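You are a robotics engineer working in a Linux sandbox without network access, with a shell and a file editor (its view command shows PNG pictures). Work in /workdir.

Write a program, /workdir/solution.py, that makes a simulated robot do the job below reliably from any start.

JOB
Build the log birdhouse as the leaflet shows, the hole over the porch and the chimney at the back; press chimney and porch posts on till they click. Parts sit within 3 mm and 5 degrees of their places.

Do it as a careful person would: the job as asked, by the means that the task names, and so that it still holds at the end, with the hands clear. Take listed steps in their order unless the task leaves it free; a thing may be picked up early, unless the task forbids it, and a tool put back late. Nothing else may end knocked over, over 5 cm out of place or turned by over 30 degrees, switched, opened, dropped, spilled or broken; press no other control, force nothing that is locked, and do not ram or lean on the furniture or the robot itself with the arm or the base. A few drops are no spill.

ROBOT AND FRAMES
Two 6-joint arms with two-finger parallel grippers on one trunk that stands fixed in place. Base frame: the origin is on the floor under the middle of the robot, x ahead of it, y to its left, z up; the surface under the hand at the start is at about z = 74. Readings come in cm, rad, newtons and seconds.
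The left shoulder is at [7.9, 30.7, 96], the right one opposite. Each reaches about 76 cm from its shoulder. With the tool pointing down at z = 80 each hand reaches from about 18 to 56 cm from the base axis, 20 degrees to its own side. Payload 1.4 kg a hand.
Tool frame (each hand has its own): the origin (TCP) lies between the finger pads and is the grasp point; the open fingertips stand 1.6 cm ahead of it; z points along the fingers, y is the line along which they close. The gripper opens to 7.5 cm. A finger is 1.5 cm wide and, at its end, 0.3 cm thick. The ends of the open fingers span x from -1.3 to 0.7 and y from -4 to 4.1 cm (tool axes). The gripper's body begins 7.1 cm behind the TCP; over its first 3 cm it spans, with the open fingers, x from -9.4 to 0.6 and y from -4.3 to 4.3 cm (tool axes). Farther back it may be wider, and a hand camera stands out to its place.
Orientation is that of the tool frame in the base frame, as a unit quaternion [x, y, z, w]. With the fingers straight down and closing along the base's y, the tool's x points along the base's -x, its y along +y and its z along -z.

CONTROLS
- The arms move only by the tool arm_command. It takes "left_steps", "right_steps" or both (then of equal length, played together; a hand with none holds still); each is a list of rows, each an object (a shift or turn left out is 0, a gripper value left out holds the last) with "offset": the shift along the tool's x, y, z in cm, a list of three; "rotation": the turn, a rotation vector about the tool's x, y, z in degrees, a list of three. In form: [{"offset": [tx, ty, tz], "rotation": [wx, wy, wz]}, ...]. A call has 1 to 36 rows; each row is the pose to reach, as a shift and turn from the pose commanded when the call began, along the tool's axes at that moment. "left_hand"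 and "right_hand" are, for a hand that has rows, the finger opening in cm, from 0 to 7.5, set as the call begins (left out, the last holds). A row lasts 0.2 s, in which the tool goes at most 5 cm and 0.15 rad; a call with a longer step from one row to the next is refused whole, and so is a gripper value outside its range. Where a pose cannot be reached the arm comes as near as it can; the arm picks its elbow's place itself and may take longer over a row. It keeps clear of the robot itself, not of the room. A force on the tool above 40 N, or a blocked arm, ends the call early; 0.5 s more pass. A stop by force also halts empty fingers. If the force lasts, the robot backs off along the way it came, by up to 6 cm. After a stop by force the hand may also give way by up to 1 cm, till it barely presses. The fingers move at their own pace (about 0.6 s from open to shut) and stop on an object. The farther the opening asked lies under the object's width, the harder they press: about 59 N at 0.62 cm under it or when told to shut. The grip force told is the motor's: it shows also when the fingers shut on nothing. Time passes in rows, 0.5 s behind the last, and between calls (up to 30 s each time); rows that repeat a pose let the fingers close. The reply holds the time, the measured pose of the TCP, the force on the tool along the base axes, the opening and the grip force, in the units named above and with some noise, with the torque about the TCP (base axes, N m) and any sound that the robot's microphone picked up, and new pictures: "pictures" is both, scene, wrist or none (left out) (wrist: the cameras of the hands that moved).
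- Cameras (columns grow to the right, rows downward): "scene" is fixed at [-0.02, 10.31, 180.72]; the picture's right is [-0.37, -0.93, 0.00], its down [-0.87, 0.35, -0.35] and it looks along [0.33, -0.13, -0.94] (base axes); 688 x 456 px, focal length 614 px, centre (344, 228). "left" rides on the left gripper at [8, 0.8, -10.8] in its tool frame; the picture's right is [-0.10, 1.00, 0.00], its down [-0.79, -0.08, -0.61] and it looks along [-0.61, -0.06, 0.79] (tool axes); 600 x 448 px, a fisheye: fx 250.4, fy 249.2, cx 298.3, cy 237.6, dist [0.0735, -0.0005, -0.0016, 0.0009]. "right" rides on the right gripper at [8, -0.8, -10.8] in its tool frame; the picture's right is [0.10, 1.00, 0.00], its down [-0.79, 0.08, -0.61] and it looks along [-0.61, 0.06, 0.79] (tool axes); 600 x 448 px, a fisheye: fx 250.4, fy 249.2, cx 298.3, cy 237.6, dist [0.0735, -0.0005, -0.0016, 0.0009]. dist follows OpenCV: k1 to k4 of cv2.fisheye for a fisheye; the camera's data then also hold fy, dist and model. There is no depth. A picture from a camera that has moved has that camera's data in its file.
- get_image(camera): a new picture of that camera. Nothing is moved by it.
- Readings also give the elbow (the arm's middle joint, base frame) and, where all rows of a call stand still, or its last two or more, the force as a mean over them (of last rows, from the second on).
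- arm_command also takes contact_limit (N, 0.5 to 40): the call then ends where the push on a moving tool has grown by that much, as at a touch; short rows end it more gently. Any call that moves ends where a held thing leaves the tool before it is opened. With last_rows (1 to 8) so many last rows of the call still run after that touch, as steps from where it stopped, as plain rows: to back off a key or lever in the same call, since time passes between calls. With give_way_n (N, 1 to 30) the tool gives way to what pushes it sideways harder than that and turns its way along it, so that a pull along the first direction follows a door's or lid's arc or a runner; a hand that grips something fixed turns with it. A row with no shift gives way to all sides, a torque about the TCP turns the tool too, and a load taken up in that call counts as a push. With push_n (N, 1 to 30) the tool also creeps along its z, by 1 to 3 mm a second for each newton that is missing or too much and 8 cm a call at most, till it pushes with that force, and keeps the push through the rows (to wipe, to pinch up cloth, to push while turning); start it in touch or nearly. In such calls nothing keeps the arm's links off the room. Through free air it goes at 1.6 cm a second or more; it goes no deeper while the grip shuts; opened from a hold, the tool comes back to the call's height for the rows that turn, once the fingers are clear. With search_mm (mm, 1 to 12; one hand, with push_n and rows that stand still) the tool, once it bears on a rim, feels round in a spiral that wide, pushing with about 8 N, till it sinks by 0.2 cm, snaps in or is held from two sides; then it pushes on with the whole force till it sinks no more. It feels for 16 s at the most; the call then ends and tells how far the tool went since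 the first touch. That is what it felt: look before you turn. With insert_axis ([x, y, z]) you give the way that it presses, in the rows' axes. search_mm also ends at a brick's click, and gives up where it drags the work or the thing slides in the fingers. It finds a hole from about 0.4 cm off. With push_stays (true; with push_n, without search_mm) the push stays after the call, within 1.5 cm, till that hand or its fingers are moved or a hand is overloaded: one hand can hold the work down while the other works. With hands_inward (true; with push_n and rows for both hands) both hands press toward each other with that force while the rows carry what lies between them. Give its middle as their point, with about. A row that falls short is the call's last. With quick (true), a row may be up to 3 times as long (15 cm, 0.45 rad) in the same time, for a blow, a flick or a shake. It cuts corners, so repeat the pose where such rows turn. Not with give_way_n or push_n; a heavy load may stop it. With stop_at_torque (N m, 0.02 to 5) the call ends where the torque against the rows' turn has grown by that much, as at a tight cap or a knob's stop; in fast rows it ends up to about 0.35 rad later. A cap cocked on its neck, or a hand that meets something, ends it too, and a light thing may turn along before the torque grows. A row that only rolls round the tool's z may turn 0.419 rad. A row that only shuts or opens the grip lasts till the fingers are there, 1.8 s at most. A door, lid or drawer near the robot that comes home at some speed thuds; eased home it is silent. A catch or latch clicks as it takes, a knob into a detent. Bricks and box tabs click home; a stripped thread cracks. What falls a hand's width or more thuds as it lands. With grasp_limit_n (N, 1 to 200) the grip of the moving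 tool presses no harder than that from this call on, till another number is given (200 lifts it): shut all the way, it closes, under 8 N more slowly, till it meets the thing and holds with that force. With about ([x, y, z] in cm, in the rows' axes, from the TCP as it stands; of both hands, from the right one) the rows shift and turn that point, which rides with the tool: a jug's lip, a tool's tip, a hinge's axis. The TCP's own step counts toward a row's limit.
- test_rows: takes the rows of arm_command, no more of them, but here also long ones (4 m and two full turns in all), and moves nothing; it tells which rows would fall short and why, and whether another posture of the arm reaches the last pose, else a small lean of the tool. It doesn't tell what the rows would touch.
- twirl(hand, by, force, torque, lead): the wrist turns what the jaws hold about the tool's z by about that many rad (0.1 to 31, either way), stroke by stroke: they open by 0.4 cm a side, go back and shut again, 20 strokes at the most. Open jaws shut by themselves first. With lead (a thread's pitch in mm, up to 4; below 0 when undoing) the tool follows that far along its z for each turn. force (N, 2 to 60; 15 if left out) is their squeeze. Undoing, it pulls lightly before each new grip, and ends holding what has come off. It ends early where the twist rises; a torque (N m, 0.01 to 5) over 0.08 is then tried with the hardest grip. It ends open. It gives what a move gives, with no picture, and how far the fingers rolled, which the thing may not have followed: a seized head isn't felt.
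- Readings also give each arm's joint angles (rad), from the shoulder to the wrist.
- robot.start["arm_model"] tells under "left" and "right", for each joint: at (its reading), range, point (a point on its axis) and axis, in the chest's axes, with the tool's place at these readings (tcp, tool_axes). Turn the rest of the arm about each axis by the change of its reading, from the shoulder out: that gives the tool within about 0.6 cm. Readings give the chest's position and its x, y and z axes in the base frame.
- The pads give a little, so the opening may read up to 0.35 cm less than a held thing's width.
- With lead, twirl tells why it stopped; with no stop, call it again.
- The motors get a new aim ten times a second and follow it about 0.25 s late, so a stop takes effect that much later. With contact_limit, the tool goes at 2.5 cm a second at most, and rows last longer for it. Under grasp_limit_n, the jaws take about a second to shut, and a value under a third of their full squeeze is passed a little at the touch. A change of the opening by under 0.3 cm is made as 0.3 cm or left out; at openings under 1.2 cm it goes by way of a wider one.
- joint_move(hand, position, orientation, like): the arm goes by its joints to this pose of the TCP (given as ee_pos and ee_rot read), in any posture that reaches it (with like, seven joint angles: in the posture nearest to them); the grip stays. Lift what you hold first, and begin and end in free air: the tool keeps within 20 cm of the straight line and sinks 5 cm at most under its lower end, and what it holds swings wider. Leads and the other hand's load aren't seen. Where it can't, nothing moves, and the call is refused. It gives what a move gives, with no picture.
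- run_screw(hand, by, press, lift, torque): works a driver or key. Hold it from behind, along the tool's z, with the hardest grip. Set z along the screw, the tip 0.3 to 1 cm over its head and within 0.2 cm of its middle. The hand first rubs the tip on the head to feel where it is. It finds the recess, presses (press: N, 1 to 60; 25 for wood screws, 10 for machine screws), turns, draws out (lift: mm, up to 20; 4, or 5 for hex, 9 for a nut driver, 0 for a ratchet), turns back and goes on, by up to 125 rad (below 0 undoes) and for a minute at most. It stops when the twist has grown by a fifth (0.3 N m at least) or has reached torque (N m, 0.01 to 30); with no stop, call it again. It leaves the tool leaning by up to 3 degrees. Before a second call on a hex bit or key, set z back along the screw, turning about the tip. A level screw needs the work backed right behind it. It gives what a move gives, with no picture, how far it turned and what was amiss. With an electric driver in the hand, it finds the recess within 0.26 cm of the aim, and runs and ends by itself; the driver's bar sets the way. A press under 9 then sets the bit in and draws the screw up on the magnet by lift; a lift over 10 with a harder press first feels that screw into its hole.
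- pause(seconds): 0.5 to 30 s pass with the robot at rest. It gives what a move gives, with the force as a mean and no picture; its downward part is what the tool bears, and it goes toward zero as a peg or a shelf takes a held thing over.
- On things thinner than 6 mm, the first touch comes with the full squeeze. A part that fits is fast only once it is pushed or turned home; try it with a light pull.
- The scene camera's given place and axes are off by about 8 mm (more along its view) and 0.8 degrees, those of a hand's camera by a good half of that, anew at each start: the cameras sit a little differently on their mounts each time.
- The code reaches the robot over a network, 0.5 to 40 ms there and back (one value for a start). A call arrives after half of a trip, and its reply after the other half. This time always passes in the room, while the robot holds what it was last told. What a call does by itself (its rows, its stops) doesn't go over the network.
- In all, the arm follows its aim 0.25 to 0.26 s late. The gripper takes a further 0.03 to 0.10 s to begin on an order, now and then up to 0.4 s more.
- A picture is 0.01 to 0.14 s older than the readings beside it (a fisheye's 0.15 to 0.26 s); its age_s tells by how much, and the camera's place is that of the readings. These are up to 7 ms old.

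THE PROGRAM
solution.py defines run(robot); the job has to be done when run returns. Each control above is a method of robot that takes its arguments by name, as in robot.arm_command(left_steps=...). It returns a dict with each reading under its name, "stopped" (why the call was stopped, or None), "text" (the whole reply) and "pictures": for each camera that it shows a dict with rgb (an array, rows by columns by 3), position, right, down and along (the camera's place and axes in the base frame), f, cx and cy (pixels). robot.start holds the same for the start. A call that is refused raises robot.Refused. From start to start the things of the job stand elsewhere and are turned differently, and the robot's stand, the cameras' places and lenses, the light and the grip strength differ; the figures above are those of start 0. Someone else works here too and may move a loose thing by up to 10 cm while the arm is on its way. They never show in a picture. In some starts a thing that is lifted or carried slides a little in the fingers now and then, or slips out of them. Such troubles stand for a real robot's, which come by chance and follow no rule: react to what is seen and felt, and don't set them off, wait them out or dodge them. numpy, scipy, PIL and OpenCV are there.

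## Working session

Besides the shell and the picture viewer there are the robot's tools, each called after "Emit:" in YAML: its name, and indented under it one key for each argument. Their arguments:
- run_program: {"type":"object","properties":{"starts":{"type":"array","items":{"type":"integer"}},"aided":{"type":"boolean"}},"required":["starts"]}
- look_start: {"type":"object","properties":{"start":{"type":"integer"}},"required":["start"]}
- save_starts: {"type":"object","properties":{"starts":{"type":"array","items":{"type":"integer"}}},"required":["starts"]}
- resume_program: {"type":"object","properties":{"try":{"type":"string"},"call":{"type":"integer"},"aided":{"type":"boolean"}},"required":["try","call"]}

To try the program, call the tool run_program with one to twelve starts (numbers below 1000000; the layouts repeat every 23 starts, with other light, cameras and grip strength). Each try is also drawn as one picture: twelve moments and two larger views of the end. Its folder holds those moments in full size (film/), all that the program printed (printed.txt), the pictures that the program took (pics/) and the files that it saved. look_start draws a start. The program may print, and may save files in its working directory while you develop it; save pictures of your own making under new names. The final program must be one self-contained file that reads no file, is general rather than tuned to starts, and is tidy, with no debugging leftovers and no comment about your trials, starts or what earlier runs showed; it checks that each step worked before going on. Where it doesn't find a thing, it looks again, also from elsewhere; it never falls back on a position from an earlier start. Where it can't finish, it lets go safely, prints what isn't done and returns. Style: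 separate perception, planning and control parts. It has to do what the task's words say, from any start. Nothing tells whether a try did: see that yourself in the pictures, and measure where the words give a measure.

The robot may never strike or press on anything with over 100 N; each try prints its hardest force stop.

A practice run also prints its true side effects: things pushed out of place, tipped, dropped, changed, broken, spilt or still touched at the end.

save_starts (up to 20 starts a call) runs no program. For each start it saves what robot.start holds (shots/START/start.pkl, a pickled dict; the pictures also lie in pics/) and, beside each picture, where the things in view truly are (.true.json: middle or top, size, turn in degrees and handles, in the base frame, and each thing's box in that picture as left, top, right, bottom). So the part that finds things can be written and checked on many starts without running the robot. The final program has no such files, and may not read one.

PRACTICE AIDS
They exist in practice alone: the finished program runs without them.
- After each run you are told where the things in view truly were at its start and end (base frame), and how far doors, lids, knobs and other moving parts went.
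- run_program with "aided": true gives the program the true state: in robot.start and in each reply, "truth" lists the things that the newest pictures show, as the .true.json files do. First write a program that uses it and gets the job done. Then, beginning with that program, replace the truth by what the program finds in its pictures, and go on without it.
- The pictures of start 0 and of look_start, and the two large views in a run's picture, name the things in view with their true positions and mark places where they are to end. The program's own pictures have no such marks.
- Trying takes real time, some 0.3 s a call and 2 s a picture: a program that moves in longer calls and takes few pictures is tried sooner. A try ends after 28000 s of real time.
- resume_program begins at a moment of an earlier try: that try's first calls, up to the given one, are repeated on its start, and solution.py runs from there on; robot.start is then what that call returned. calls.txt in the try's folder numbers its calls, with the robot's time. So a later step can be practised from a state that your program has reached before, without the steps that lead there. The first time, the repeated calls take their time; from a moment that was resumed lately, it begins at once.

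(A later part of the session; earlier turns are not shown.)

```bash
cd /workdir && cat src/50_planning.py
```

```text
# =============================================================================
# Planning: free room, routes, grips, and places to put things
# =============================================================================

ROBOT_BODY = Shape([block(-20, 16, -43, 43, 79, 87)] + [turned([(8.5, 80), (8.5, 112)], (6, y)) for y in (30, -30)],
                   step=20)
TRANSIT_MARGIN = 1.6
HOVER = 3.5                     # height over a grip from which the hand looks and comes down
TIP = shift(-0.1, 0, -1.55)     # the TCP as seen from the middle of the fingertips


class Room:
    """What the hands keep clear of: known things, foreign ground of unknown height, and holds that failed."""

    def __init__(self, things, ground=None, failed=(), body=True):
        self.things, self.ground, self.failed, self.body = list(things), ground, failed, body

    def without(self, *things):
        return Room([thing for thing in self.things if thing not in things], self.ground, self.failed, self.body)

    def with_(self, *things):
        return Room(self.things + list(things), self.ground, self.failed, self.body)

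    def reluctance(self, model, tools):
        """Extra cost of tool poses that are much like those of failed holds."""
        costs = np.zeros(tools.shape[:-2])
        for hold in (hold for hold in self.failed if hold.model is model):
            near = norm(tools[..., :3, 3] - hold.tool[:3, 3]) < 2.5
            costs += 2.0 * near * ((tools[..., :3, :3] * hold.tool[:3, :3]).sum((-1, -2)) > 1 + 2 * np.cos(13 * DEG))
        return costs

    def clearance(self, tools, balls, limit=TRANSIT_MARGIN):
        """For each tool pose, how far its balls stay from known things and from foreign ground."""
        points = apply(tools, balls[:, :3]).reshape(-1, 3)
        radii = np.resize(balls[:, 3], len(points))
        free = np.minimum(points[:, Z] - TABLE, radii + limit)
        low, high = points.min(0) - radii.max() - limit, points.max(0) + radii.max() + limit
        if self.body and low[X] < ROBOT_BODY.high[X]:
            free = ROBOT_BODY.distance(points, free)
        for thing in self.things:
            corners = apply(thing.pose, thing.shape.corners)
            if (corners.min(0) < high).all() and (corners.max(0) > low).all():
                free = thing.shape.distance(apply(inverse(thing.pose), points), free)
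        foreign = radii + limit if self.ground is None else self.ground.from_foreign(points)
        both = np.minimum(np.stack([free, foreign], -1) - radii[:, None], limit)
        return both.reshape(tools.shape[:-2] + (len(balls), 2)).min(-2)


def hand_outline(model, opening, held=None):
    """Balls round a hand and what it holds (a thing in the tool frame), widened for their uncertainty."""
    balls = hand_balls(opening, model.mount())
    balls[:, 3] += 0.06 + 0.025 * norm(balls[:, [X, Z]] - (0, 1.6))
    if held is None:
        return balls
    points = apply(held.pose, held.shape.points[::3])
    return np.vstack([balls, np.insert(points, 3, 0.2, axis=1)])


def detours(model, tool):
    """Poses higher up, farther back or more upright than a tool pose."""
    offset = tool[:2, 3] - model.base[:2]
    inward, backward = -np.r_[unit(offset), 0], np.cross(tool[:3, Y], (0, 0, -1))
    ways = [0 * inward, 7 * inward, 15 * inward, 9 * backward, 18 * backward]
    poses = [pose(p=way + (0, 0, up)) @ tool for way in ways for up in (0.5, 3, 7, 12)]
    swing, roll = model.solve(tool)[0][[0, 5]]
    poses += [aim(np.r_[model.base[:2] - inward[:2] * out, z], swing / DEG, 20) @ spin(Z, -roll * share)
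              for out, z in ((34, 97), (42, 99), (40, 106)) for share in (0, 1)]
    return poses


def joint_line(model, first, last, step):
    """Joint angles on the straight way between two postures, about step cm apart at the hand."""
    distance, angle = gap(*model.chain([first, last])[0])
    count = int(max(distance + 12 * angle, 30 * np.abs(last - first).max()) / step) + 2
    return first + np.outer(np.linspace(0, 1, count), last - first)


def plan_route(model, room, balls, start, goal, loaded=False):
    """The corners, as joint angles, of a clear way between two true tool poses, or None.

    A loaded hand would rather stay over the table.
    """
    tools = np.array([start, goal] + detours(model, start) + detours(model, goal))
    angles, reach = model.angles_for(tools)
    clear = room.clearance(tools, balls)
    needed = np.minimum(clear - 0.15, TRANSIT_MARGIN - 0.15)
    usable = (reach > 0.03) & (clear[:, 0] > 1.0) & (clear[:, 1] >= needed[:2, 1].min())
    usable[:2] = True
    angles, needed = angles[usable], needed[usable]
    lengths = norm((angles[:, None] - angles) * (1.5, 1, 1, 0.7, 0.7, 0.4)) + 0.2
    if loaded:
        beyond = np.maximum(2 - room.ground.lookup(room.ground.inside, tools[usable, :3, 3]), 0)
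        lengths += 0.3 * (beyond + beyond[:, None])
    checked = set()
    while True:
        total, parents = dijkstra(lengths, indices=1, return_predecessors=True)
        if np.isinf(total[0]):
            return None
        path = [0]
        while path[-1] != 1:
            path.append(parents[path[-1]])
        for a, b in zip(path, path[1:]):
            if (a, b) not in checked:
                way = model.true_pose(model.chain(joint_line(model, angles[a], angles[b], 1.5))[0])
                if (room.clearance(way, balls) < np.minimum(needed[a], needed[b])).any():
                    lengths[a, b] = lengths[b, a] = 0
                    break
                checked.add((a, b))
        else:
            return angles[path]


class Grips:
    """The ways to hold a kind of part: tool poses in its frame, widths and costs.

    The firm ones serve for building, the makeshift ones only to fetch a part nearer.
    """

    def __init__(self, firm, makeshift=()):
        firm = list(firm)
        tools, self.widths, self.costs = map(np.array, zip(*firm, *makeshift))
        self.tools, self.firm = tools @ TIP, np.arange(len(tools)) < len(firm)
        self.costs[~self.firm] += 2.5


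def tips_at(x, y, lowest, yaw, pitch):
    """The fingertips over a point, with their lower corner at a height."""
    return aim((x, y, lowest + 0.47 * abs(np.sin(pitch * DEG))), yaw, pitch)


def grips_along(places, lowest, width, yaw=0):
    """Grips from above on the sides of a part that runs along its x, or at a yaw to that."""
    for place, pitch in itertools.product(places, range(-20, 60, 5)):
        yield spin(Z, yaw * DEG) @ tips_at(place, 0, lowest, 0, pitch), width, 0.4 * abs(place) + ((pitch - 15) / 35) ** 2


def grips_on_log_end(shape):
    """One finger goes into a notch, the other beyond the log's end."""
    for end, pitch in itertools.product((1, -1), (10, 25, 35, 45, 50)):
        yield tips_at(end * (shape.high[X] - 0.6), 0.15, 0.6, 90, pitch), 1.2, 0.5


def grips_on_roof_peg():
    for yaw, pitch in itertools.product(range(0, 360, 30), (20, 35, 50)):
        yield tips_at(0, CHIMNEY_Y, RIDGE + 0.25, yaw, pitch) @ shift(-0.2), 0.6, 0.0


def grips_on_stub(height, width, depth):
    """Grips on a small upright part; laid on its side, it is met at a pitch 90 degrees less."""
    for pitch in range(40, 75, 5):
        yield aim((0, 0, height), 0, pitch) @ shift(z=depth), width, ((pitch - 55) / 15) ** 2


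def grips_on_lying_stub(shape):
    """Grips along a small lying part, a little skew to it, and from end to end."""
    length, width = shape.high[Z], 2 * shape.high[X]
    upright = shift(z=0.45 * length) @ spin(Y, -np.pi / 2)
    for pitch in (0, 20, 35, 44, 49):
        for way, skew in itertools.product((0, 180), (0, 18, -18, 35, -35)):
            tips = tips_at(0, 0, -0.36 * width, way + skew, pitch)
            yield upright @ tips, width + abs(skew) / 22, (skew / 20) ** 2 - 2
        for way in (1, -1):
            yield upright @ tips_at(0.05 * length, way * pitch / 120, -0.38 * width, way * 90, pitch), length, 0.0


def grips_on_sills():
    for x, yaw in itertools.product((DOWEL_X, -DOWEL_X), (90, -90)):
        for tool, width, cost in grips_along((-0.7, 0, 0.7, 1.4, 2.1), 0.12, 2.0, yaw):
            yield shift(x, HOUSE_Y, PLATE) @ tool, width, cost


LONG_GRIPS = Grips(grips_along((0, 1, -1, 2, -2), -0.6, 2.0), grips_on_log_end(LONG_SHAPE))
SHORT_GRIPS = Grips(grips_along((0, 1, -1), -0.6, 2.0), grips_on_log_end(SHORT_SHAPE))
GABLE_GRIPS = Grips(grips_along((0.3,), 5.0, 1.6))
GRIPS = {
    FLOOR: Grips(grips_on_sills()),
    LONG_PLAIN: LONG_GRIPS, LONG_GREEN: LONG_GRIPS, SHORT_PLAIN: SHORT_GRIPS, SHORT_GREEN: SHORT_GRIPS,
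    FRONT_GABLE: GABLE_GRIPS, BACK_GABLE: GABLE_GRIPS,
    ROOF: Grips(itertools.chain(*(grips_along((0.3, -0.7), 8.75, 1.8, yaw) for yaw in (90, -90))), grips_on_roof_peg()),
    CHIMNEY: Grips(grips_on_stub(1.55, 2.5, 0.6), grips_on_lying_stub(CHIMNEY_SHAPE)),
    POST: Grips(grips_on_stub(2.2, 1.6, 0.24), grips_on_lying_stub(POST_SHAPE)),
}


def reach_costs(model, tools, rise):
    """How awkward tool poses are for an arm, also when raised; infinite where it can't get."""
    costs = np.full(tools.shape[:-2], np.inf)
    likely = (tools[..., Z, Z] < -0.35) & (norm(tools[..., :2, 3] - model.base[:2]) < 76)
    angles, reach = model.angles_for(tools[likely])
    reach = np.minimum(reach, model.angles_for(raised(tools[likely], rise))[1])
    fine = (reach > 0.05) & (angles[:, 2] < 140 * DEG)
    costs[likely] = np.where(fine, 0.12 / np.maximum(reach, 0.05) + 0.15 * (angles[:, 4:] ** 2).sum(1), np.inf)
    return costs


class Hold:
    """One arm's hand on a part at one place."""

    def __init__(self, model, thing, tool, width, opening, cost):
        self.model, self.thing, self.tool = model, thing, tool
        self.width, self.opening, self.cost = width, opening, cost

    @property
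    def grip(self):
        return inverse(self.thing.pose) @ self.tool


def find_holds(models, room, thing, rise=HOVER, only=None, grips=None):
    """The best clear hold for each arm and grip, keyed by both; the room includes the thing."""
    grips, holds, only = grips or GRIPS[thing.kind], {}, only and set(only)
    poses = thing.pose @ thing.kind.symmetries
    tools = poses[:, None] @ grips.tools
    for model in models:
        costs = reach_costs(model, tools, rise) + room.reluctance(model, tools)
        if only is not None:
            costs[:, [(model, index) not in only for index in range(len(grips.costs))]] = np.inf
        for width in np.unique(grips.widths):
            which = np.argwhere(np.isfinite(costs) & (grips.widths == width))
            for spare, penalty in ((1.7, 0), (1.2, 0.3), (0.8, 1.0)):
                if not len(which):
                    break
                way = raised(tools[tuple(which.T)], np.linspace(0, rise, int(rise / 3) + 2)[:, None])
                clear = room.clearance(way, hand_outline(model, width + spare), 1.0).min(0)
                for (side, index), (known, foreign) in zip(which, clear):
                    cost = costs[side, index] + penalty + 4 * max(0.15 - known, 0) + 0.7 * (1 - foreign)
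                    best = holds.get((model, index))
                    if known > 0 and (best is None or cost < best.cost):
                        holds[model, index] = Hold(model, thing.at(poses[side]), tools[side, index], width,
                                                   width + spare, cost)
                which = which[(clear[:, 0] < 0.15) & (clear[:, 0] > -0.6)]
    return holds


class Move:
    """Takes a part with one hold and sets it down elsewhere with the same grip."""

    def __init__(self, thing, take, give, cost):
        self.thing, self.take, self.give, self.cost = thing, take, give, cost


def direct_move(thing, takes, gives):
    costs = GRIPS[thing.kind].costs
    moves = [Move(thing, take, gives[key], take.cost + gives[key].cost + costs[key[1]])
             for key, take in takes.items() if key in gives]
    return min(moves, key=lambda move: move.cost, default=None)


def clear_grips(model, things, thing, rise, grips):
    """Grip numbers and tool poses that fit on a thing among others, whatever the arm can reach."""
    rows = []
    tools = (thing.pose @ thing.kind.symmetries)[:, None] @ grips.tools
    for width in np.unique(grips.widths):
        which = np.argwhere((tools[..., Z, Z] < -0.35) & (grips.widths == width))
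        if len(which):
            way = raised(tools[tuple(which.T)], np.linspace(0, rise, 3)[:, None])
            clear = Room(things + [thing], body=False).clearance(way, hand_outline(model, width + 1.2), 0.5)
            rows += list(which[clear.min(0)[:, 0] > 0.02])
    sides, indices = np.array(rows, int).reshape(-1, 2).T
    return indices, tools[sides, indices]


def travel_costs(model, tools, rise):
    """Reach costs that also rule out a wrist or a camera too near the robot's body."""
    costs, balls = reach_costs(model, tools, rise), hand_outline(model, 2.0)
    fine = np.isfinite(costs)
    if fine.any():
        bulk = balls[balls[:, 3] > 2.3]
        clear = ROBOT_BODY.distance(apply(tools[fine], bulk[:, :3]).reshape(-1, 3), 10).reshape(-1, len(bulk)) - bulk[:, 3]
        costs[fine] += np.where(clear.min(1) > 1.5, np.maximum(4 - clear.min(1), 0), np.inf)
    return costs


def footprint(thing, spacing=1.5):
    """Points that cover the ground under a thing."""
    corners = apply(thing.pose, thing.shape.corners) * (1, 1, 0)
    outline = corners[ConvexHull(corners[:, :2]).vertices]
    rim = np.vstack([np.linspace(a, b, int(norm(b - a) / spacing) + 1, endpoint=False)
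                     for a, b in zip(outline, np.roll(outline, 1, axis=0))])
    rim = rim[np.unique((rim / 0.6).round(), axis=0, return_index=True)[1]]
    return np.vstack([rim] + [rim[::2] + share * (rim.mean(0) - rim[::2]) for share in (0.35, 0.7)])


class Spots:
    """The free places on the table for a part in one rest, and what it costs each arm and grip to get there."""

    def __init__(self, models, room, thing, rest, keep_off, grips):
        ground = room.ground
        places = itertools.product(np.arange(22, 60, 2.5), np.arange(-46, 50, 2.5), [TABLE])
        yaws = np.arange(0, np.pi if thing.kind in LOGS + GABLES else 2 * np.pi, 30 * DEG)
        flats = pose(turn(Z, yaws)[:, None], np.array(list(places))).reshape(-1, 4, 4)
        points = apply(flats, footprint(thing.at(rest)))
        field = np.minimum(ground.field(room.without(thing).things + list(keep_off)), ground.foreign)
        free = ground.lookup(np.minimum(field, ground.inside + (0 if thing.kind is POST else 1)), points).min(1)
        chosen = np.flatnonzero(free > 1.3)
        chosen = np.random.default_rng(len(chosen)).permutation(chosen)[:700]
        self.things = [thing.at(flat @ rest) for flat in flats[chosen]]
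        self.crowding = 0.6 * np.maximum(3 - free[chosen], 0)
        indices, tools = clear_grips(models[0], [], thing.at(raised(rest, TABLE)), 0.0, grips)
        tools = flats[chosen] @ raised(tools, -TABLE)[:, None]
        self.costs = {}
        for model in models:
            for index, costs in zip(indices, travel_costs(model, tools, HOVER)):
                self.costs[model, index] = np.minimum(costs, self.costs.get((model, index), np.inf))
        self.grip_costs = grips.costs

    def cheapest(self, ends):
        """For each spot, the least cost of a move between it and one of the ends: costs keyed like holds."""
        options = [self.costs[key] + self.grip_costs[key[1]] + cost for key, cost in ends.items() if key in self.costs]
        return np.min(options + [np.full(len(self.things), np.inf)], axis=0) + self.crowding


REGRIP = 3.0                    # cost of setting a part down and taking it again


def plan_stopover(models, room, thing, takes, gives, keep_off=()):
    """The first move of the cheapest way to the gives by way of the table; without gives, just out of the way."""
    spots, others = Spots(models, room, thing, rest_of(thing), keep_off, GRIPS[thing.kind]), room.without(thing)
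    if not spots.things:
        return None
    if gives:
        last = spots.cheapest({key: hold.cost for key, hold in gives.items()}) + REGRIP
        onward = np.minimum(last, spots.cheapest({key: (c + last).min() for key, c in spots.costs.items()}) + REGRIP)
    else:
        last, onward = None, 0.03 * norm(np.array([spot.middle for spot in spots.things]) - thing.middle)
    total, moves = spots.cheapest({key: hold.cost for key, hold in takes.items()}) + onward, []
    poses = np.array([spot.pose for spot in spots.things])
    for _ in range(25):
        best = total.argmin()
        if np.isinf(total[best]) or len(moves) == 3:
            break
        spot = spots.things[best]
        holds = find_holds(models, others.with_(spot), spot, only=[*takes, *gives])
        move, rest = direct_move(thing, takes, holds), onward[best]
        if gives and rest == last[best]:
            second = direct_move(spot, holds, gives)
            rest = second.cost + REGRIP if second else np.inf
        if move and np.isfinite(rest):
            move.cost += rest + spots.crowding[best]
            moves.append(move)
        distance, angle = gap(poses, spot.pose)
        total[(distance < 4) & (angle < 0.6)] = np.inf
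    return min(moves, key=lambda move: move.cost, default=None)


def present_grip(held, width):
    return Grips([(inverse(TIP @ held.pose), width, 0.0)])


def hold_as_it_is(model, room, held, width, goal, rise):
    """The hold that puts the part in the hand at a goal without a new grip, or None."""
    return find_holds([model], room.with_(goal), goal, rise, grips=present_grip(held, width)).get((model, 0))


def releases(held):
    """Poses over the table from which the part in the hand comes to rest when let go; the gentlest first.

    Where the hand can't lean far enough, the part is left to tip over the last bit.
    """
    def fingers(rest):
        return (rest @ inverse(held.pose))[:3, Z]

    rests = [min(group[0] @ held.kind.symmetries, key=lambda rest: fingers(rest)[Z]) for group in held.kind.rests]
    yield from sorted(rests, key=lambda rest: fingers(rest)[Z])
    for tilt, drop in ((12 * DEG, 0.3), (24 * DEG, 0.3), (24 * DEG, 0.8)) if held.kind not in GABLES else ():
        tilted = from_twist(np.r_[0, 0, 0, tilt * unit(np.cross(fingers(rests[0]), (0, 0, -1)))]) @ rests[0]
        yield raised(tilted, drop - apply(tilted, held.shape.corners)[:, Z].min())


def plan_put_down(model, room, held, width, tool):
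    """A hold that puts the part in the hand on a free spot not far off, or None."""
    for rest in releases(held):
        spots = Spots([model], room, held, rest, (), present_grip(held, width))
        costs = spots.cheapest({(model, 0): 0.0}) + [0.03 * norm(spot.middle - tool[:3, 3]) for spot in spots.things]
        order = np.argsort(costs)[:min(np.isfinite(costs).sum(), 60)]
        holds = (hold_as_it_is(model, room, held, width, spots.things[index], HOVER) for index in order)
        best = min(itertools.islice(filter(None, holds), 6), key=lambda hold: hold.cost, default=None)
        if best:
            return best
    return None


def firm_holds(models, room, goal, rise):
    firm = itertools.product(models, np.flatnonzero(GRIPS[goal.kind].firm))
    return find_holds(models, room.with_(goal), goal, rise, only=list(firm))


def plan_unblocking(models, room, loose, target, is_free):
    """A move that takes away a loose part which keeps the hands from a target."""
    near = [thing for thing in loose if thing is not target and norm(thing.middle - target.middle) < 25]
    near.sort(key=lambda thing: norm(thing.middle - target.middle) - 2 * thing.middle[Z])
    culprits = [thing for thing in near if is_free(room.without(thing))]
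    for thing in culprits or (near if is_free(room.without(*near)) else []):
        move = plan_stopover(models, room, thing, find_holds(models, room, thing), {}, [bulk([target], 7), thing])
        if move:
            return move
    return None


def plan_delivery(models, room, candidates, goal, rise):
    """The next move that brings one of the candidates toward a goal, and whether it gets there."""
    gives = firm_holds(models, room, goal, rise)
    if not gives:
        return None, False
    takes = {thing: find_holds(models, room, thing) for thing in candidates}
    direct = min(filter(None, (direct_move(thing, takes[thing], gives) for thing in candidates)),
                 key=lambda move: move.cost, default=None)
    if direct and direct.cost < 4 + REGRIP:
        return direct, True
    graspable = sorted((t for t in candidates if takes[t]), key=lambda t: min(h.cost for h in takes[t].values()))
    stopovers = (plan_stopover(models, room, thing, takes[thing], gives, [goal]) for thing in graspable)
    stopover = next(filter(None, stopovers), None)
    if direct and (stopover is None or direct.cost < stopover.cost + 1):
        return direct, True
    return stopover, False


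def floor_way(start, goal, count=9):
    """Poses of the floor as it slides to a goal, or to each of several; it turns mostly toward the end."""
    shares = np.linspace(0, 1, count).reshape((-1,) + (1,) * (goal.ndim - 2))
    yaws = heading(start) + heading(inverse(start) @ goal) * shares ** 1.5
    return pose(turn(Z, yaws), start[:3, 3] + shares[..., None] * (goal[..., :3, 3] - start[:3, 3]))


def in_floors_way(way, thing, spare=0.9):
    """Whether a loose thing is where the floor slides, or crowds the place where it stops."""
    local = apply(inverse(way), footprint(thing, 3.0))
    beside = norm(np.maximum(np.abs(local[..., :2]) - FLOOR.hull.high[:2], 0)).min(-1)
    wanted = 2.5 * spare if thing.middle[Z] > TABLE + 2 else 0.0
    return (beside.min(0) < np.minimum(spare, beside[0] - 0.1)) | (beside[-1] < wanted)


def house_before(seat, floor_pose):
    """The floor and what is built on it by the time that a seat is due."""
    return [Thing(FLOOR, floor_pose)] + [earlier.on(floor_pose) for earlier in SEATS[:SEATS.index(seat)]]


def bulk(things, margin):
    """A block round some things, square to the first of them."""
    corners = np.vstack([apply(inverse(things[0].pose) @ thing.pose, thing.shape.corners) for thing in things])
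    zone = things[0].at(things[0].pose)
    zone.shape = Shape([block(*np.c_[corners.min(0) - margin, corners.max(0) + margin].ravel())], step=20)
    return zone


def last_seat(kind):
    return [seat for seat in SEATS if seat.kind is kind][-1]


def seat_costs(models, floors, seat, loose):
    """For each pose of the floor, the cost of the best way to fill a seat, with a change of hands if need be."""
    base, grips = shift(z=TABLE), GRIPS[seat.kind]
    indices, tools = clear_grips(models[0], house_before(seat, base), seat.on(base), seat.entry, grips)
    lying_there = Thing(seat.kind, base @ seat.kind.rests[0][0])
    usable = np.flatnonzero(np.isin(indices, clear_grips(models[0], [], lying_there, 0.0, grips)[0]) & grips.firm[indices])
    directions = np.c_[tools[usable, :3, Z] / 0.17, tools[usable, :3, X] / 0.5].round()
    usable = usable[np.unique(directions, axis=0, return_index=True)[1]]
    tools, best = floors[:, None] @ raised(tools[usable], -TABLE), np.full(len(floors), np.inf)
    for model in models:
        far = [model.outward * thing.middle[Y] < -10 for thing in loose if thing.kind is seat.kind]
        costs = travel_costs(model, tools, seat.entry + 2) + grips.costs[indices[usable]]
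        best = np.minimum(best, costs.min(1, initial=np.inf) + (REGRIP + 1) * np.mean(far or [0]))
    return best


def rank_sites(models, ground, floor, loose, seats):
    """Places for the floor from which the arms reach all the seats, and their costs."""
    places = np.array(list(itertools.product(np.arange(32, 55, 2), np.arange(-16, 17, 2), [TABLE])))
    yaws = heading(floor.pose) + np.arange(-180, 180, 12) * DEG
    sites = np.concatenate([floor.pose[None], pose(turn(Z, yaws)[:, None], places).reshape(-1, 4, 4)])
    distance, angle = gap(floor.pose, sites)
    costs = np.r_[-2 * REGRIP, np.zeros(len(sites) - 1)] + 0.1 * distance + 3 * angle
    outline = footprint(Thing(FLOOR, pose()), 4.0)
    costs[1:][ground.lookup(ground.inside, apply(sites[1:], outline)).min(1) < -1] = np.inf
    for number, seat in enumerate(sorted(seats, key=lambda seat: not seat.clicks)):
        if number == min(2, len(seats) - 1):
            way = floor_way(floor.pose, sites)
            foreign = ground.lookup(ground.foreign, apply(way, outline)).min(-1)
            costs[foreign.min(0) < np.minimum(1.0, foreign[0] - 0.1)] = np.inf
            costs += (REGRIP + 1) * sum(in_floors_way(way, thing) for thing in loose)
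        keep = np.argsort(costs)[:min(np.isfinite(costs).sum(), 5000 if number < 3 else 1000 if number < 7 else 300)]
        if not len(keep):
            break
        sites, costs = sites[keep], costs[keep] + seat_costs(models, sites[keep], seat, loose)
    return sites, costs


def choose_site(models, room, house, seats):
    """Where the floor should stand, and which loose parts have to make way first; None if nowhere."""
    loose, best = room.without(*house).things, (np.inf, None)
    sites, costs = rank_sites(models, room.ground, house[0], loose, seats)
    holds = {}
    for thing in loose:
        later = [other for other in loose if PARTS.index(other.kind) > max(PARTS.index(thing.kind), len(LOGS) - 1)]
        holds[thing] = list(find_holds(models, Room([thing] + later, room.ground), thing).values())
    graspable = functools.cache(lambda thing: bool(find_holds(models, room, thing)))

    def walled_in(thing, site):
        walls = Room(house_before(last_seat(thing.kind), site))
        return norm(thing.middle - site[:3, 3]) < 35 and holds[thing] and not any(
            walls.clearance(hold.tool[None], hand_outline(hold.model, hold.opening))[0, 0] > 0.9
            for hold in holds[thing])

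    for index in np.argsort(costs)[:40]:
        if costs[index] < best[0]:
            way = floor_way(house[0].pose, sites[index])
            movers = [thing for thing in loose if in_floors_way(way, thing)]
            walled = [thing for thing in loose if thing not in movers and walled_in(thing, sites[index])]
            cost = costs[index] + (REGRIP + 1) * len(walled) + 20 * sum(not graspable(t) for t in movers + walled)
            best = min(best, (cost, (sites[index], movers + walled)), key=lambda option: option[0])
    return best[1]


def plan_slide(models, room, house, goal):
    """The hold on a sill or a top log with which an arm slides the floor farthest toward a goal, and the floor's way."""
    floor, best = house[0], (np.inf, None, None)
    way, loose = floor_way(floor.pose, goal, 17), room.without(*house)
    for thing in (thing for thing in house[-2:] if thing.kind in LOGS + [FLOOR]):
        rise = TABLE + DOWEL_TOP - thing.pose[Z, 3] - (PLATE if thing is floor else 0) + 0.5
        for (_, index), hold in firm_holds(models, room.without(thing), thing, rise).items():
            tools = way @ inverse(floor.pose) @ hold.tool
            costs = travel_costs(hold.model, tools, rise)
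            count = int(np.cumprod(np.isfinite(costs)).sum())
            if count < 3:
                continue
            cost = hold.cost + GRIPS[thing.kind].costs[index] + costs[:count].max() + 0.8 * (len(way) - count)
            if cost < best[0] and loose.clearance(tools[:count], hand_outline(hold.model, hold.opening))[:, 0].min() > 0.3:
                best = cost, hold, way[:count]
    return best[1:]


def look_poses(model, room, target, distance):
    """Clear tool poses whose camera has a point in full view, the most convenient first."""
    bearing = np.arctan2(*(target - model.base)[1::-1]) / DEG
    angles = np.array(list(itertools.product(range(-100, 101, 20), range(-15, 76, 15), (-25, 0, 25))))
    tools = np.array([aim((0, 0, 0), bearing + yaw, pitch, lean) for yaw, pitch, lean in angles])
    cameras = tools @ model.mount()
    rays = cameras[:, :3, :3] @ unit(np.array([0, -0.4, 1]))
    tools[:, :3, 3] = target - distance * rays - cameras[:, :3, 3]
    costs = reach_costs(model, tools, 0.0) + 3 * (1 + rays[:, Z])
    order = np.argsort(costs)[:np.isfinite(costs).sum()]
    if not len(order):
        return []
    clear = room.clearance(tools[order], hand_outline(model, WIDEST))
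    return list(tools[order[(clear > 1.5).all(1)]])
```

```bash
cd /workdir && cat src/60_control.py; sed -n 1,290p src/70_job.py
```

```text
# =============================================================================
# Control: moving one arm
# =============================================================================

def eased(count):
    """Shares of a way that starts and ends softly."""
    shares = np.arange(1, count + 1) / count
    return shares * shares * (3 - 2 * shares)


class Arm:
    """Turns true tool poses into rows for one arm, and reports what it feels and sees."""

    def __init__(self, robot, side):
        self.robot, self.side, self.reply = robot, side, robot.start
        self.model = ArmModel(robot.start, side)
        self.commanded, self.trim = self.read, np.eye(4)
        self.held, self.grip_width, self.parked, self.clicked = None, 0.0, False, False

    @property
    def read(self):
        return read_pose(self.reply, self.side)

    @property
    def tool(self):
        return self.model.true_pose(self.read)

    @property
    def opening(self):
        return self.reply[self.side + "_width"]

    @property
    def grips_something(self):
        return self.opening > 0.5 * self.grip_width

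    @property
    def squeezes(self):
        return self.reply[self.side + "_grasp_force"] > 5

    def _rows(self, commands):
        twists = to_twist(inverse(self.commanded) @ np.array(commands))
        return {self.side + "_steps": [{"offset": t[:3].tolist(), "rotation": (t[3:] / DEG).tolist()} for t in twists]}

    def play(self, commands, opening=None):
        """Sends poses as the arm reads them; raises Trouble if the arm is stopped on the way."""
        hand = {} if opening is None else {self.side + "_hand": float(min(opening, WIDEST))}
        for first in range(0, len(commands), 36):
            part = commands[first:first + 36]
            self.reply = self.robot.arm_command(**self._rows(part), **hand)
            self.commanded, text = part[-1], self.reply["text"]
            self.clicked |= any(sound in text.partition("heard:")[2] for sound in ("snap", "click"))
            reason = self.reply["stopped"] or "out of reach" in text and "out of reach"
            if reason:
                self.relax()
                raise Trouble(f"the {self.side} arm stopped: {reason}")

    def relax(self):
        """Makes the present pose the command, so that the arm presses on nothing."""
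        self.commanded, self.trim = self.read, np.eye(4)
        with contextlib.suppress(self.robot.Refused):
            self.reply = self.robot.joint_move(
                hand=self.side, position=self.reply[self.side + "_ee_pos"],
                orientation=self.reply[self.side + "_ee_rot"], like=self.reply[self.side + "_joint angles"])

    def can_reach(self, postures):
        """Asks the robot whether it can take these postures, one after the other."""
        try:
            return "fall short" not in self.robot.test_rows(**self._rows(self.model.chain(postures[:36])[0]))["text"]
        except self.robot.Refused:
            return True

    def can_follow(self, corners):
        return self.can_reach(np.vstack([joint_line(self.model, a, b, 25)[1:] for a, b in zip(corners, corners[1:])]))

    def follow(self, corners, opening=None):
        """Travels through postures, easing into and out of each, and comes to rest."""
        commands, last = [], self.model.solve(self.commanded)[0]
        for corner in corners[1:]:
            for count in itertools.count(3):
                way = self.model.chain(last + np.outer(np.r_[0, eased(count)], corner - last))[0]
                distance, angle = gap(way[:-1], way[1:])
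                if distance.max() < 4.0 and angle.max() < 0.135:
                    break
            commands, last = commands + list(way[1:]), corner
        self.trim = np.eye(4)
        self.play(commands + commands[-1:] * 2, opening)

    def _command_for(self, tools):
        return self.model.chain(self.model.angles_for(tools)[0])[0] @ self.trim

    def glide(self, tool, step=0.35, rest=1):
        """Goes straight to a true tool pose, step cm in each row."""
        goal = self._command_for(tool)
        distance, angle = gap(self.commanded, goal)
        count = int(max(distance, 10 * angle) / step) + 1
        self.play(list(between(self.commanded, goal, np.arange(1, count + 1) / count)) + [goal] * rest)

    def sway_down(self, tool, height, width):
        """Sinks the last bit to a pose in small circles, so that edges slip past each other."""
        self.glide(raised(tool, height), step=0.5, rest=0)
        shares = np.arange(1, 22) / 21
        across, size = unit(tool[:3, Y] * (1, 1, 0)), width * np.minimum(1, 7 * (1 - shares))
        offsets = (np.outer(size * np.sin(7 * np.pi * shares), across)
                   + np.outer(0.6 * size * np.cos(7 * np.pi * shares), np.cross(across, (0, 0, 1))))
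        self.play(list(self._command_for(raised(pose(p=offsets) @ tool, height * (1 - shares)))))

    def learn_lag(self):
        """From now on, glides make up for how far the arm rests off its command."""
        self.trim = inverse(self.read) @ self.commanded

    def settle(self, tool, tolerance=0.05):
        """Glides to a pose and nudges the soft joints till they are there."""
        self.glide(tool)
        for _ in range(5):
            miss = to_twist(inverse(self.tool) @ tool)
            if norm((tool[:3, 3] - self.tool[:3, 3]) * (1, 1, 0.5)) < tolerance and norm(miss[3:]) < 0.4 * DEG:
                break
            self.trim = self.trim @ from_twist(miss)
            self.glide(tool, rest=0)

    def slide(self, tools):
        """Moves through true tool poses, easing in and out, about 3 cm a second."""
        way = self._command_for(tools)
        distance, angle = gap(way[:-1], way[1:])
        places = eased(int((distance.sum() + 15 * angle.sum()) / 0.6) + 3) * (len(way) - 1.001)
        self.play([between(way[int(p)], way[int(p) + 1], [p % 1])[0] for p in places])

    def press_down(self, point, force):
        """Presses down on a point of the held part and eases off again.

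        Where the command for that would run into the robot's body, the push slants toward the fingers' way.
        """
        forces, ahead = force * np.r_[eased(9), 1, 1, 1, 1 - eased(7), 0], unit(self.read[:3, Z] * (1, 1, 0))
        for slant in (0.0, 0.2, 0.4):
            postures = self.model.pressing(self.model.solve(self.commanded)[0], point, slant * ahead - (0, 0, 1), forces)
            if self.can_reach(postures[[4, 8]]):
                break
        with contextlib.suppress(Trouble):
            self.play(list(self.model.chain(postures)[0]))

    def stand_still(self):
        """Lets the arm come to rest and gets fresh readings."""
        self.trim = np.eye(4)
        self.play([self.commanded] * 3)

    def set_opening(self, opening):
        self.play([self.commanded] * 2, opening)

    def look(self):
        return View(self.model, self.reply, self.robot.get_image(camera=self.side)["pictures"][self.side])
# =============================================================================
# The job
# =============================================================================

# The left hand's poses for looking over the table: x, y, z, yaw, pitch, lean. The right hand mirrors them.
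SURVEY = [(36, 12, 96, -25, -2, 0), (43, 9, 94, -35, 8, 0), (28, 9, 93, -40, -15, 0), (40, 6, 94, -50, 25, 0),
          (43, 12, 95, 15, 0, -12), (40, 18, 95, -80, 12, -2), (38, 22, 96, -25, 8, 25), (47, 25, 94, -5, 3, 0),
          (30, 26, 92, 0, -20, 0), (41, 40, 95, -10, -5, 0), (41, 37, 96, -70, -10, 0)]
PARK = (27, 37, 100, 0, 0, 0)
# One picture leaves the depth uncertain, so further tries at a seat aim nearer to the camera or farther from it.
DOWEL_PROBES, PEG_PROBES = (0.0, 0.0, 0.15, -0.15, 0.0), (0.2, 0.55, -0.15, 0.85, 0.35, -0.5)
PRESSES = (12, 18, 24, 30, 35)  # newtons, tried in turn till the click comes


def mirrored(model, x, y, z, yaw, pitch, lean):
    return aim((x, y * model.outward, z), yaw * model.outward, pitch, lean * model.outward)


class Builder:
    """Keeps track of the house and the loose parts, and builds seat by seat."""

    def __init__(self, robot):
        arms = [Arm(robot, side) for side in SIDES]
        self.arms, self.models = {arm.model: arm for arm in arms}, [arm.model for arm in arms]
        self.start_views = [View(arm.model, robot.start, robot.start["pictures"][arm.side]) for arm in arms]
        self.floor, self.built, self.loose, self.ground = None, {}, [], None
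        self.sited, self.house_moved, self.house_seen = False, False, False
        self.leads, self.failed, self.attempt = [], [], None
        self.surveys, self.faults = 0, {}

    @property
    def house(self):
        return [self.floor, *self.built.values()] if self.floor else []

    @property
    def room(self):
        return Room(self.house + self.loose, self.ground, self.failed)

    @property
    def todo(self):
        return [seat for seat in SEATS if seat not in self.built]

    @property
    def missing(self):
        at_hand = self.loose + [arm.held for arm in self.arms.values() if arm.held]
        return Counter(seat.kind for seat in self.todo) - Counter(thing.kind for thing in at_hand)

    def move_house(self, floor_pose):
        for thing in self.built.values():
            thing.pose = floor_pose @ inverse(self.floor.pose) @ thing.pose
        self.floor.pose = floor_pose

    # ---- Getting about ------------------------------------------------------

    def try_travel(self, arm, tool, opening=None):
        """Takes one hand to a pose by a clear way, with the other one parked; False if there is none."""
        for other in self.arms.values():
            if other is not arm:
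                self.park(other)
        return self._travel(arm, tool, opening)

    def _travel(self, arm, tool, opening):
        balls = hand_outline(arm.model, max(arm.opening, opening or 0), arm.held)
        route = plan_route(arm.model, self.room, balls, arm.tool, tool, loaded=bool(arm.held))
        if route is None or not arm.can_follow(route):
            return False
        arm.parked = False
        arm.follow(route, opening)
        return True

    def travel(self, arm, tool, opening=None):
        if not self.try_travel(arm, tool, opening):
            raise Trouble(f"the {arm.side} hand has no clear way")

    def park(self, arm, opening=None):
        if not arm.parked and not self._travel(arm, mirrored(arm.model, *PARK), opening):
            raise Trouble(f"the {arm.side} hand has no clear way back")
        arm.parked = True

    # ---- Looking ------------------------------------------------------------

    def survey(self, offset=0.0):
        """Views of the whole table from both hands."""
        views = []
        for model, arm in self.arms.items():
            for row in SURVEY:
                tools = raised(shift(offset, offset) @ mirrored(model, *row), np.array([0.0, 4.0, 8.0]))
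                clear = Room(self.room.things).clearance(tools, hand_outline(model, WIDEST))[:, 0] > 1.5
                tools = tools[clear & (model.angles_for(tools)[1] > 0)]
                if len(tools) and self.try_travel(arm, tools[0], WIDEST):
                    views.append(arm.look())
        return views

    def look_at(self, place, distance=24, count=2, suits=lambda eye: True):
        """Views of a place from different directions, by the arm that is better placed."""
        for model in sorted(self.models, key=lambda m: norm(place - m.base) + 8 * self.arms[m].parked
                            + 50 * bool(self.arms[m].held)):
            arm, views, tools = self.arms[model], [], look_poses(model, self.room, place, distance)
            eyes = [(tool @ model.mount())[:3, 3] for tool in tools]
            for tool, eye in [(tool, eye) for tool, eye in zip(tools, eyes) if suits(eye)][:60]:
                fresh = all(unit(eye - place) @ unit(view.eye - place) < 0.88 for view in views)
                if fresh and len(views) < count and self.try_travel(arm, tool, None if arm.held else WIDEST):
                    views.append(arm.look())
            if views:
                return views
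        return []

    def get_bearings(self):
        """Calibrates both arms on the kit and finds all its parts."""
        information = []
        for view in self.start_views:
            self.park(self.arms[view.model], opening=2.5)
            information.append(measure_mount(view.model, [view, self.arms[view.model].look()]))
        measured = [model.errors.copy() for model in self.models]
        for offset in (0.0, -2.0, 2.0):
            for model, errors in zip(self.models, measured):
                model.errors = errors.copy()
            views = self.survey(offset)
            self.floor = Calibration(self.models, information).run(views)
            if self.floor:
                return self.search(views)
        raise Trouble("the birdhouse floor was not found")

    def search(self, views):
        """Finds the parts that are not accounted for, looking closer wherever there is a sign of one."""
        leads, self.leads, visited, first = self.leads, [], [], self.ground is None
        for _ in range(10):
            places = list(leads)
            if views:
                found, doubtful = find_parts(views, self.missing, self.room.things)
                self.loose += found
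                ground = Ground(views, self.room.things)
                self.ground = ground if first else self.ground
                places += likely_places(ground, doubtful, self.missing, self.room.things) if self.missing else []
            places = [place for place in places if all(norm(place - other) > 7 for other in visited)]
            if not self.missing or not places:
                return
            visited.append(places[0])
            fresh = self.look_at(places[0], 28 if self.missing[ROOF] else 22)
            self.forget_moved(fresh)
            views = views + fresh

    def search_everywhere(self):
        self.surveys += 1
        views = self.survey(2.5 * np.sin(2 * self.surveys))
        self.forget_moved(views)
        self.search(views)
        for seat in self.open_seats():
            if self.missing[seat.kind]:
                raise Trouble(f"a {seat.kind.name} is not found")

    def forget_moved(self, views):
        """Strikes the loose parts that the views do not show where they were."""
        for thing in list(self.loose):
            others = self.room.without(thing).things
            near = [view for view in best_views(views, thing, others, 2) if norm(view.eye - thing.middle) < 35]
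            fit = Fit(near, [thing], others, ON_TABLE * (0.3, 0.3, 1, 1, 1, 0.3), restarts=6)
            if fit.count > 0.12 * len(thing.shape.points):
                absent = fit.support < 0.45 and support_for(near, thing, others) < 0.55
                if absent or thing.kind in LOGS and fit.support < 0.9 and other_length(near, thing, others):
                    self.loose.remove(thing)

    def check_surroundings(self, view, but=None):
        """Notices loose parts that are no longer where they were."""
        things = self.room.things
        for thing in self.loose:
            if thing is not but and has_gone(view, thing, [other for other in things if other is not thing]):
                self.lose(thing)

    def lose(self, thing):
        self.loose.remove(thing)
        raise Lost(f"a {thing.kind.name} is not where it was", thing.middle)

    def locate_house(self, view, others=()):
        """The floor's pose as this view shows it; less proof will do if the house has only just been seen."""
        fit = sight_house(view, self.house, self.loose + list(others))
        if fit.support < (0.33 if self.house_seen else 0.5):
            raise HouseMoved("the house does not look as expected")
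        self.house_seen = True
        self.move_house(level(self.floor.at(fit.pose)))
        return fit.pose

    def find_house(self):
        """Looks for the house from afar, after it has been moved."""
        for distance in (30, 36):
            for view in self.look_at(self.floor.pose[:3, 3] + (0, 0, 3), distance):
                fit = refind_house(view, self.house, self.loose)
                if fit:
                    self.house_moved, self.house_seen = False, True
                    return self.move_house(level(self.floor.at(fit.pose)))
        raise Trouble("the house is not found again")

    # ---- Handling parts -----------------------------------------------------

    def grasp(self, arm, tool, width):
        """Comes down on a grip from above and shuts the fingers."""
        arm.glide(raised(tool, 1.8), step=0.6)
        arm.learn_lag()
        arm.glide(raised(tool, 0.6))
        arm.learn_lag()
        arm.glide(tool)
        arm.set_opening(0)
        return arm.opening > 0.55 * min(width, 2.0) and arm.opening < width + 0.35

    def see_loose(self, view, thing, hold):
        """The pose of a loose part as this view shows it, if the hold planned for it still suits."""
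        self.check_surroundings(view, but=thing)
        others = self.room.without(thing).things
        fit = sight_part(view, hold.thing, others)
        if fit.support < 0.5:
            self.lose(thing)
        thing.pose = level(thing.at(fit.pose))
        if thing.kind in LOGS and fit.support < 0.9 and other_length([view], thing, others):
            self.lose(thing)
        distance, angle = gap(fit.pose, hold.thing.pose)
        if distance > 1.0 or angle > 8 * DEG:
            raise Changed(f"the {thing.kind.name} lies otherwise than planned for")
        return fit.pose

    def pick(self, thing, hold):
        """Looks at a loose part once more, then takes it up."""
        arm, self.attempt, self.house_seen = self.arms[hold.model], hold, False
        if thing.kind is CHIMNEY and not end_on((raised(hold.tool, HOVER) @ arm.model.mount())[:3, 3], thing):
            for view in self.look_at(thing.middle, 19, 1, lambda eye: end_on(eye + (0, 0, 4), thing)):
                self.see_loose(view, thing, hold)
        self.travel(arm, raised(hold.tool, HOVER), hold.opening)
        tool = self.see_loose(arm.look(), thing, hold) @ hold.grip
        if not self.grasp(arm, tool, hold.width):
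            arm.set_opening(hold.opening)
            arm.glide(raised(tool, HOVER), step=1)
            self.failed.append(hold)
            self.lose(thing)
        self.loose.remove(thing)
        arm.held, arm.grip_width = thing.at(inverse(hold.grip)), arm.opening
        arm.glide(raised(tool, HOVER), step=0.8)
        return arm

    def see_held(self, arm, view):
        """The part in the hand, where this view shows it."""
        fit = sight_held(view, arm.held)
        if fit.support < 0.45:
            raise Trouble(f"the {arm.held.kind.name} is not seen in the hand")
        arm.held.pose = inverse(view.tool) @ fit.pose
        return arm.held.at(fit.pose)

    def set_down(self, arm, hold):
        """Puts the held part on the table and sees where it has come to lie."""
        self.attempt = hold
        self.travel(arm, raised(hold.tool, HOVER))
        view = arm.look()
        self.check_surroundings(view)
        tool = hold.tool
        if arm.held.kind in LOGS + GABLES and hold.width > 1.5:
            tool = hold.thing.pose @ inverse(self.see_held(arm, view).pose) @ view.tool
        arm.glide(raised(tool, 1.0), step=0.6)
        arm.learn_lag()
        arm.glide(raised(tool, -0.05))
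        arm.set_opening(hold.opening)
        arm.held = None
        arm.glide(raised(tool, HOVER), step=0.8)
        fit = sight_part(arm.look(), hold.thing.at(level(hold.thing)), self.room.things)
        if fit.support < 0.6:
            raise Lost(f"the {hold.thing.kind.name} did not stay where it was put", hold.thing.middle)
        self.loose.append(hold.thing.at(level(hold.thing.at(fit.pose))))

    def put_down(self, arm):
        hold = plan_put_down(arm.model, self.room, arm.held, arm.grip_width + 0.12, arm.tool)
        if hold is None:
            raise Trouble(f"there is no place to put down the {arm.held.kind.name}")
        self.set_down(arm, hold)

    def carry_out(self, move):
        self.set_down(self.pick(move.thing, move.take), move.give)

    # ---- Bringing the floor within reach --------------------------------------

    def prepare_site(self):
        """Slides the floor to where the arms reach all the seats, once what is in the way has been put aside."""
        for _ in range(6):
            choice = choose_site(self.models, self.room, self.house, self.todo)
            if choice is None:
                raise Trouble("there is no place where the arms reach all round the house")
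            site, movers = choice
            swept = [self.floor.at(where) for where in floor_way(self.floor.pose, site)]
            for thing in movers:
                room = self.room.with_(bulk(house_before(last_seat(thing.kind), site), 1.0))
                takes = find_holds(self.models, self.room, thing)
                move = plan_stopover(self.models, room, thing, takes, {}, swept + [thing])
                if move:
                    self.carry_out(move)
```

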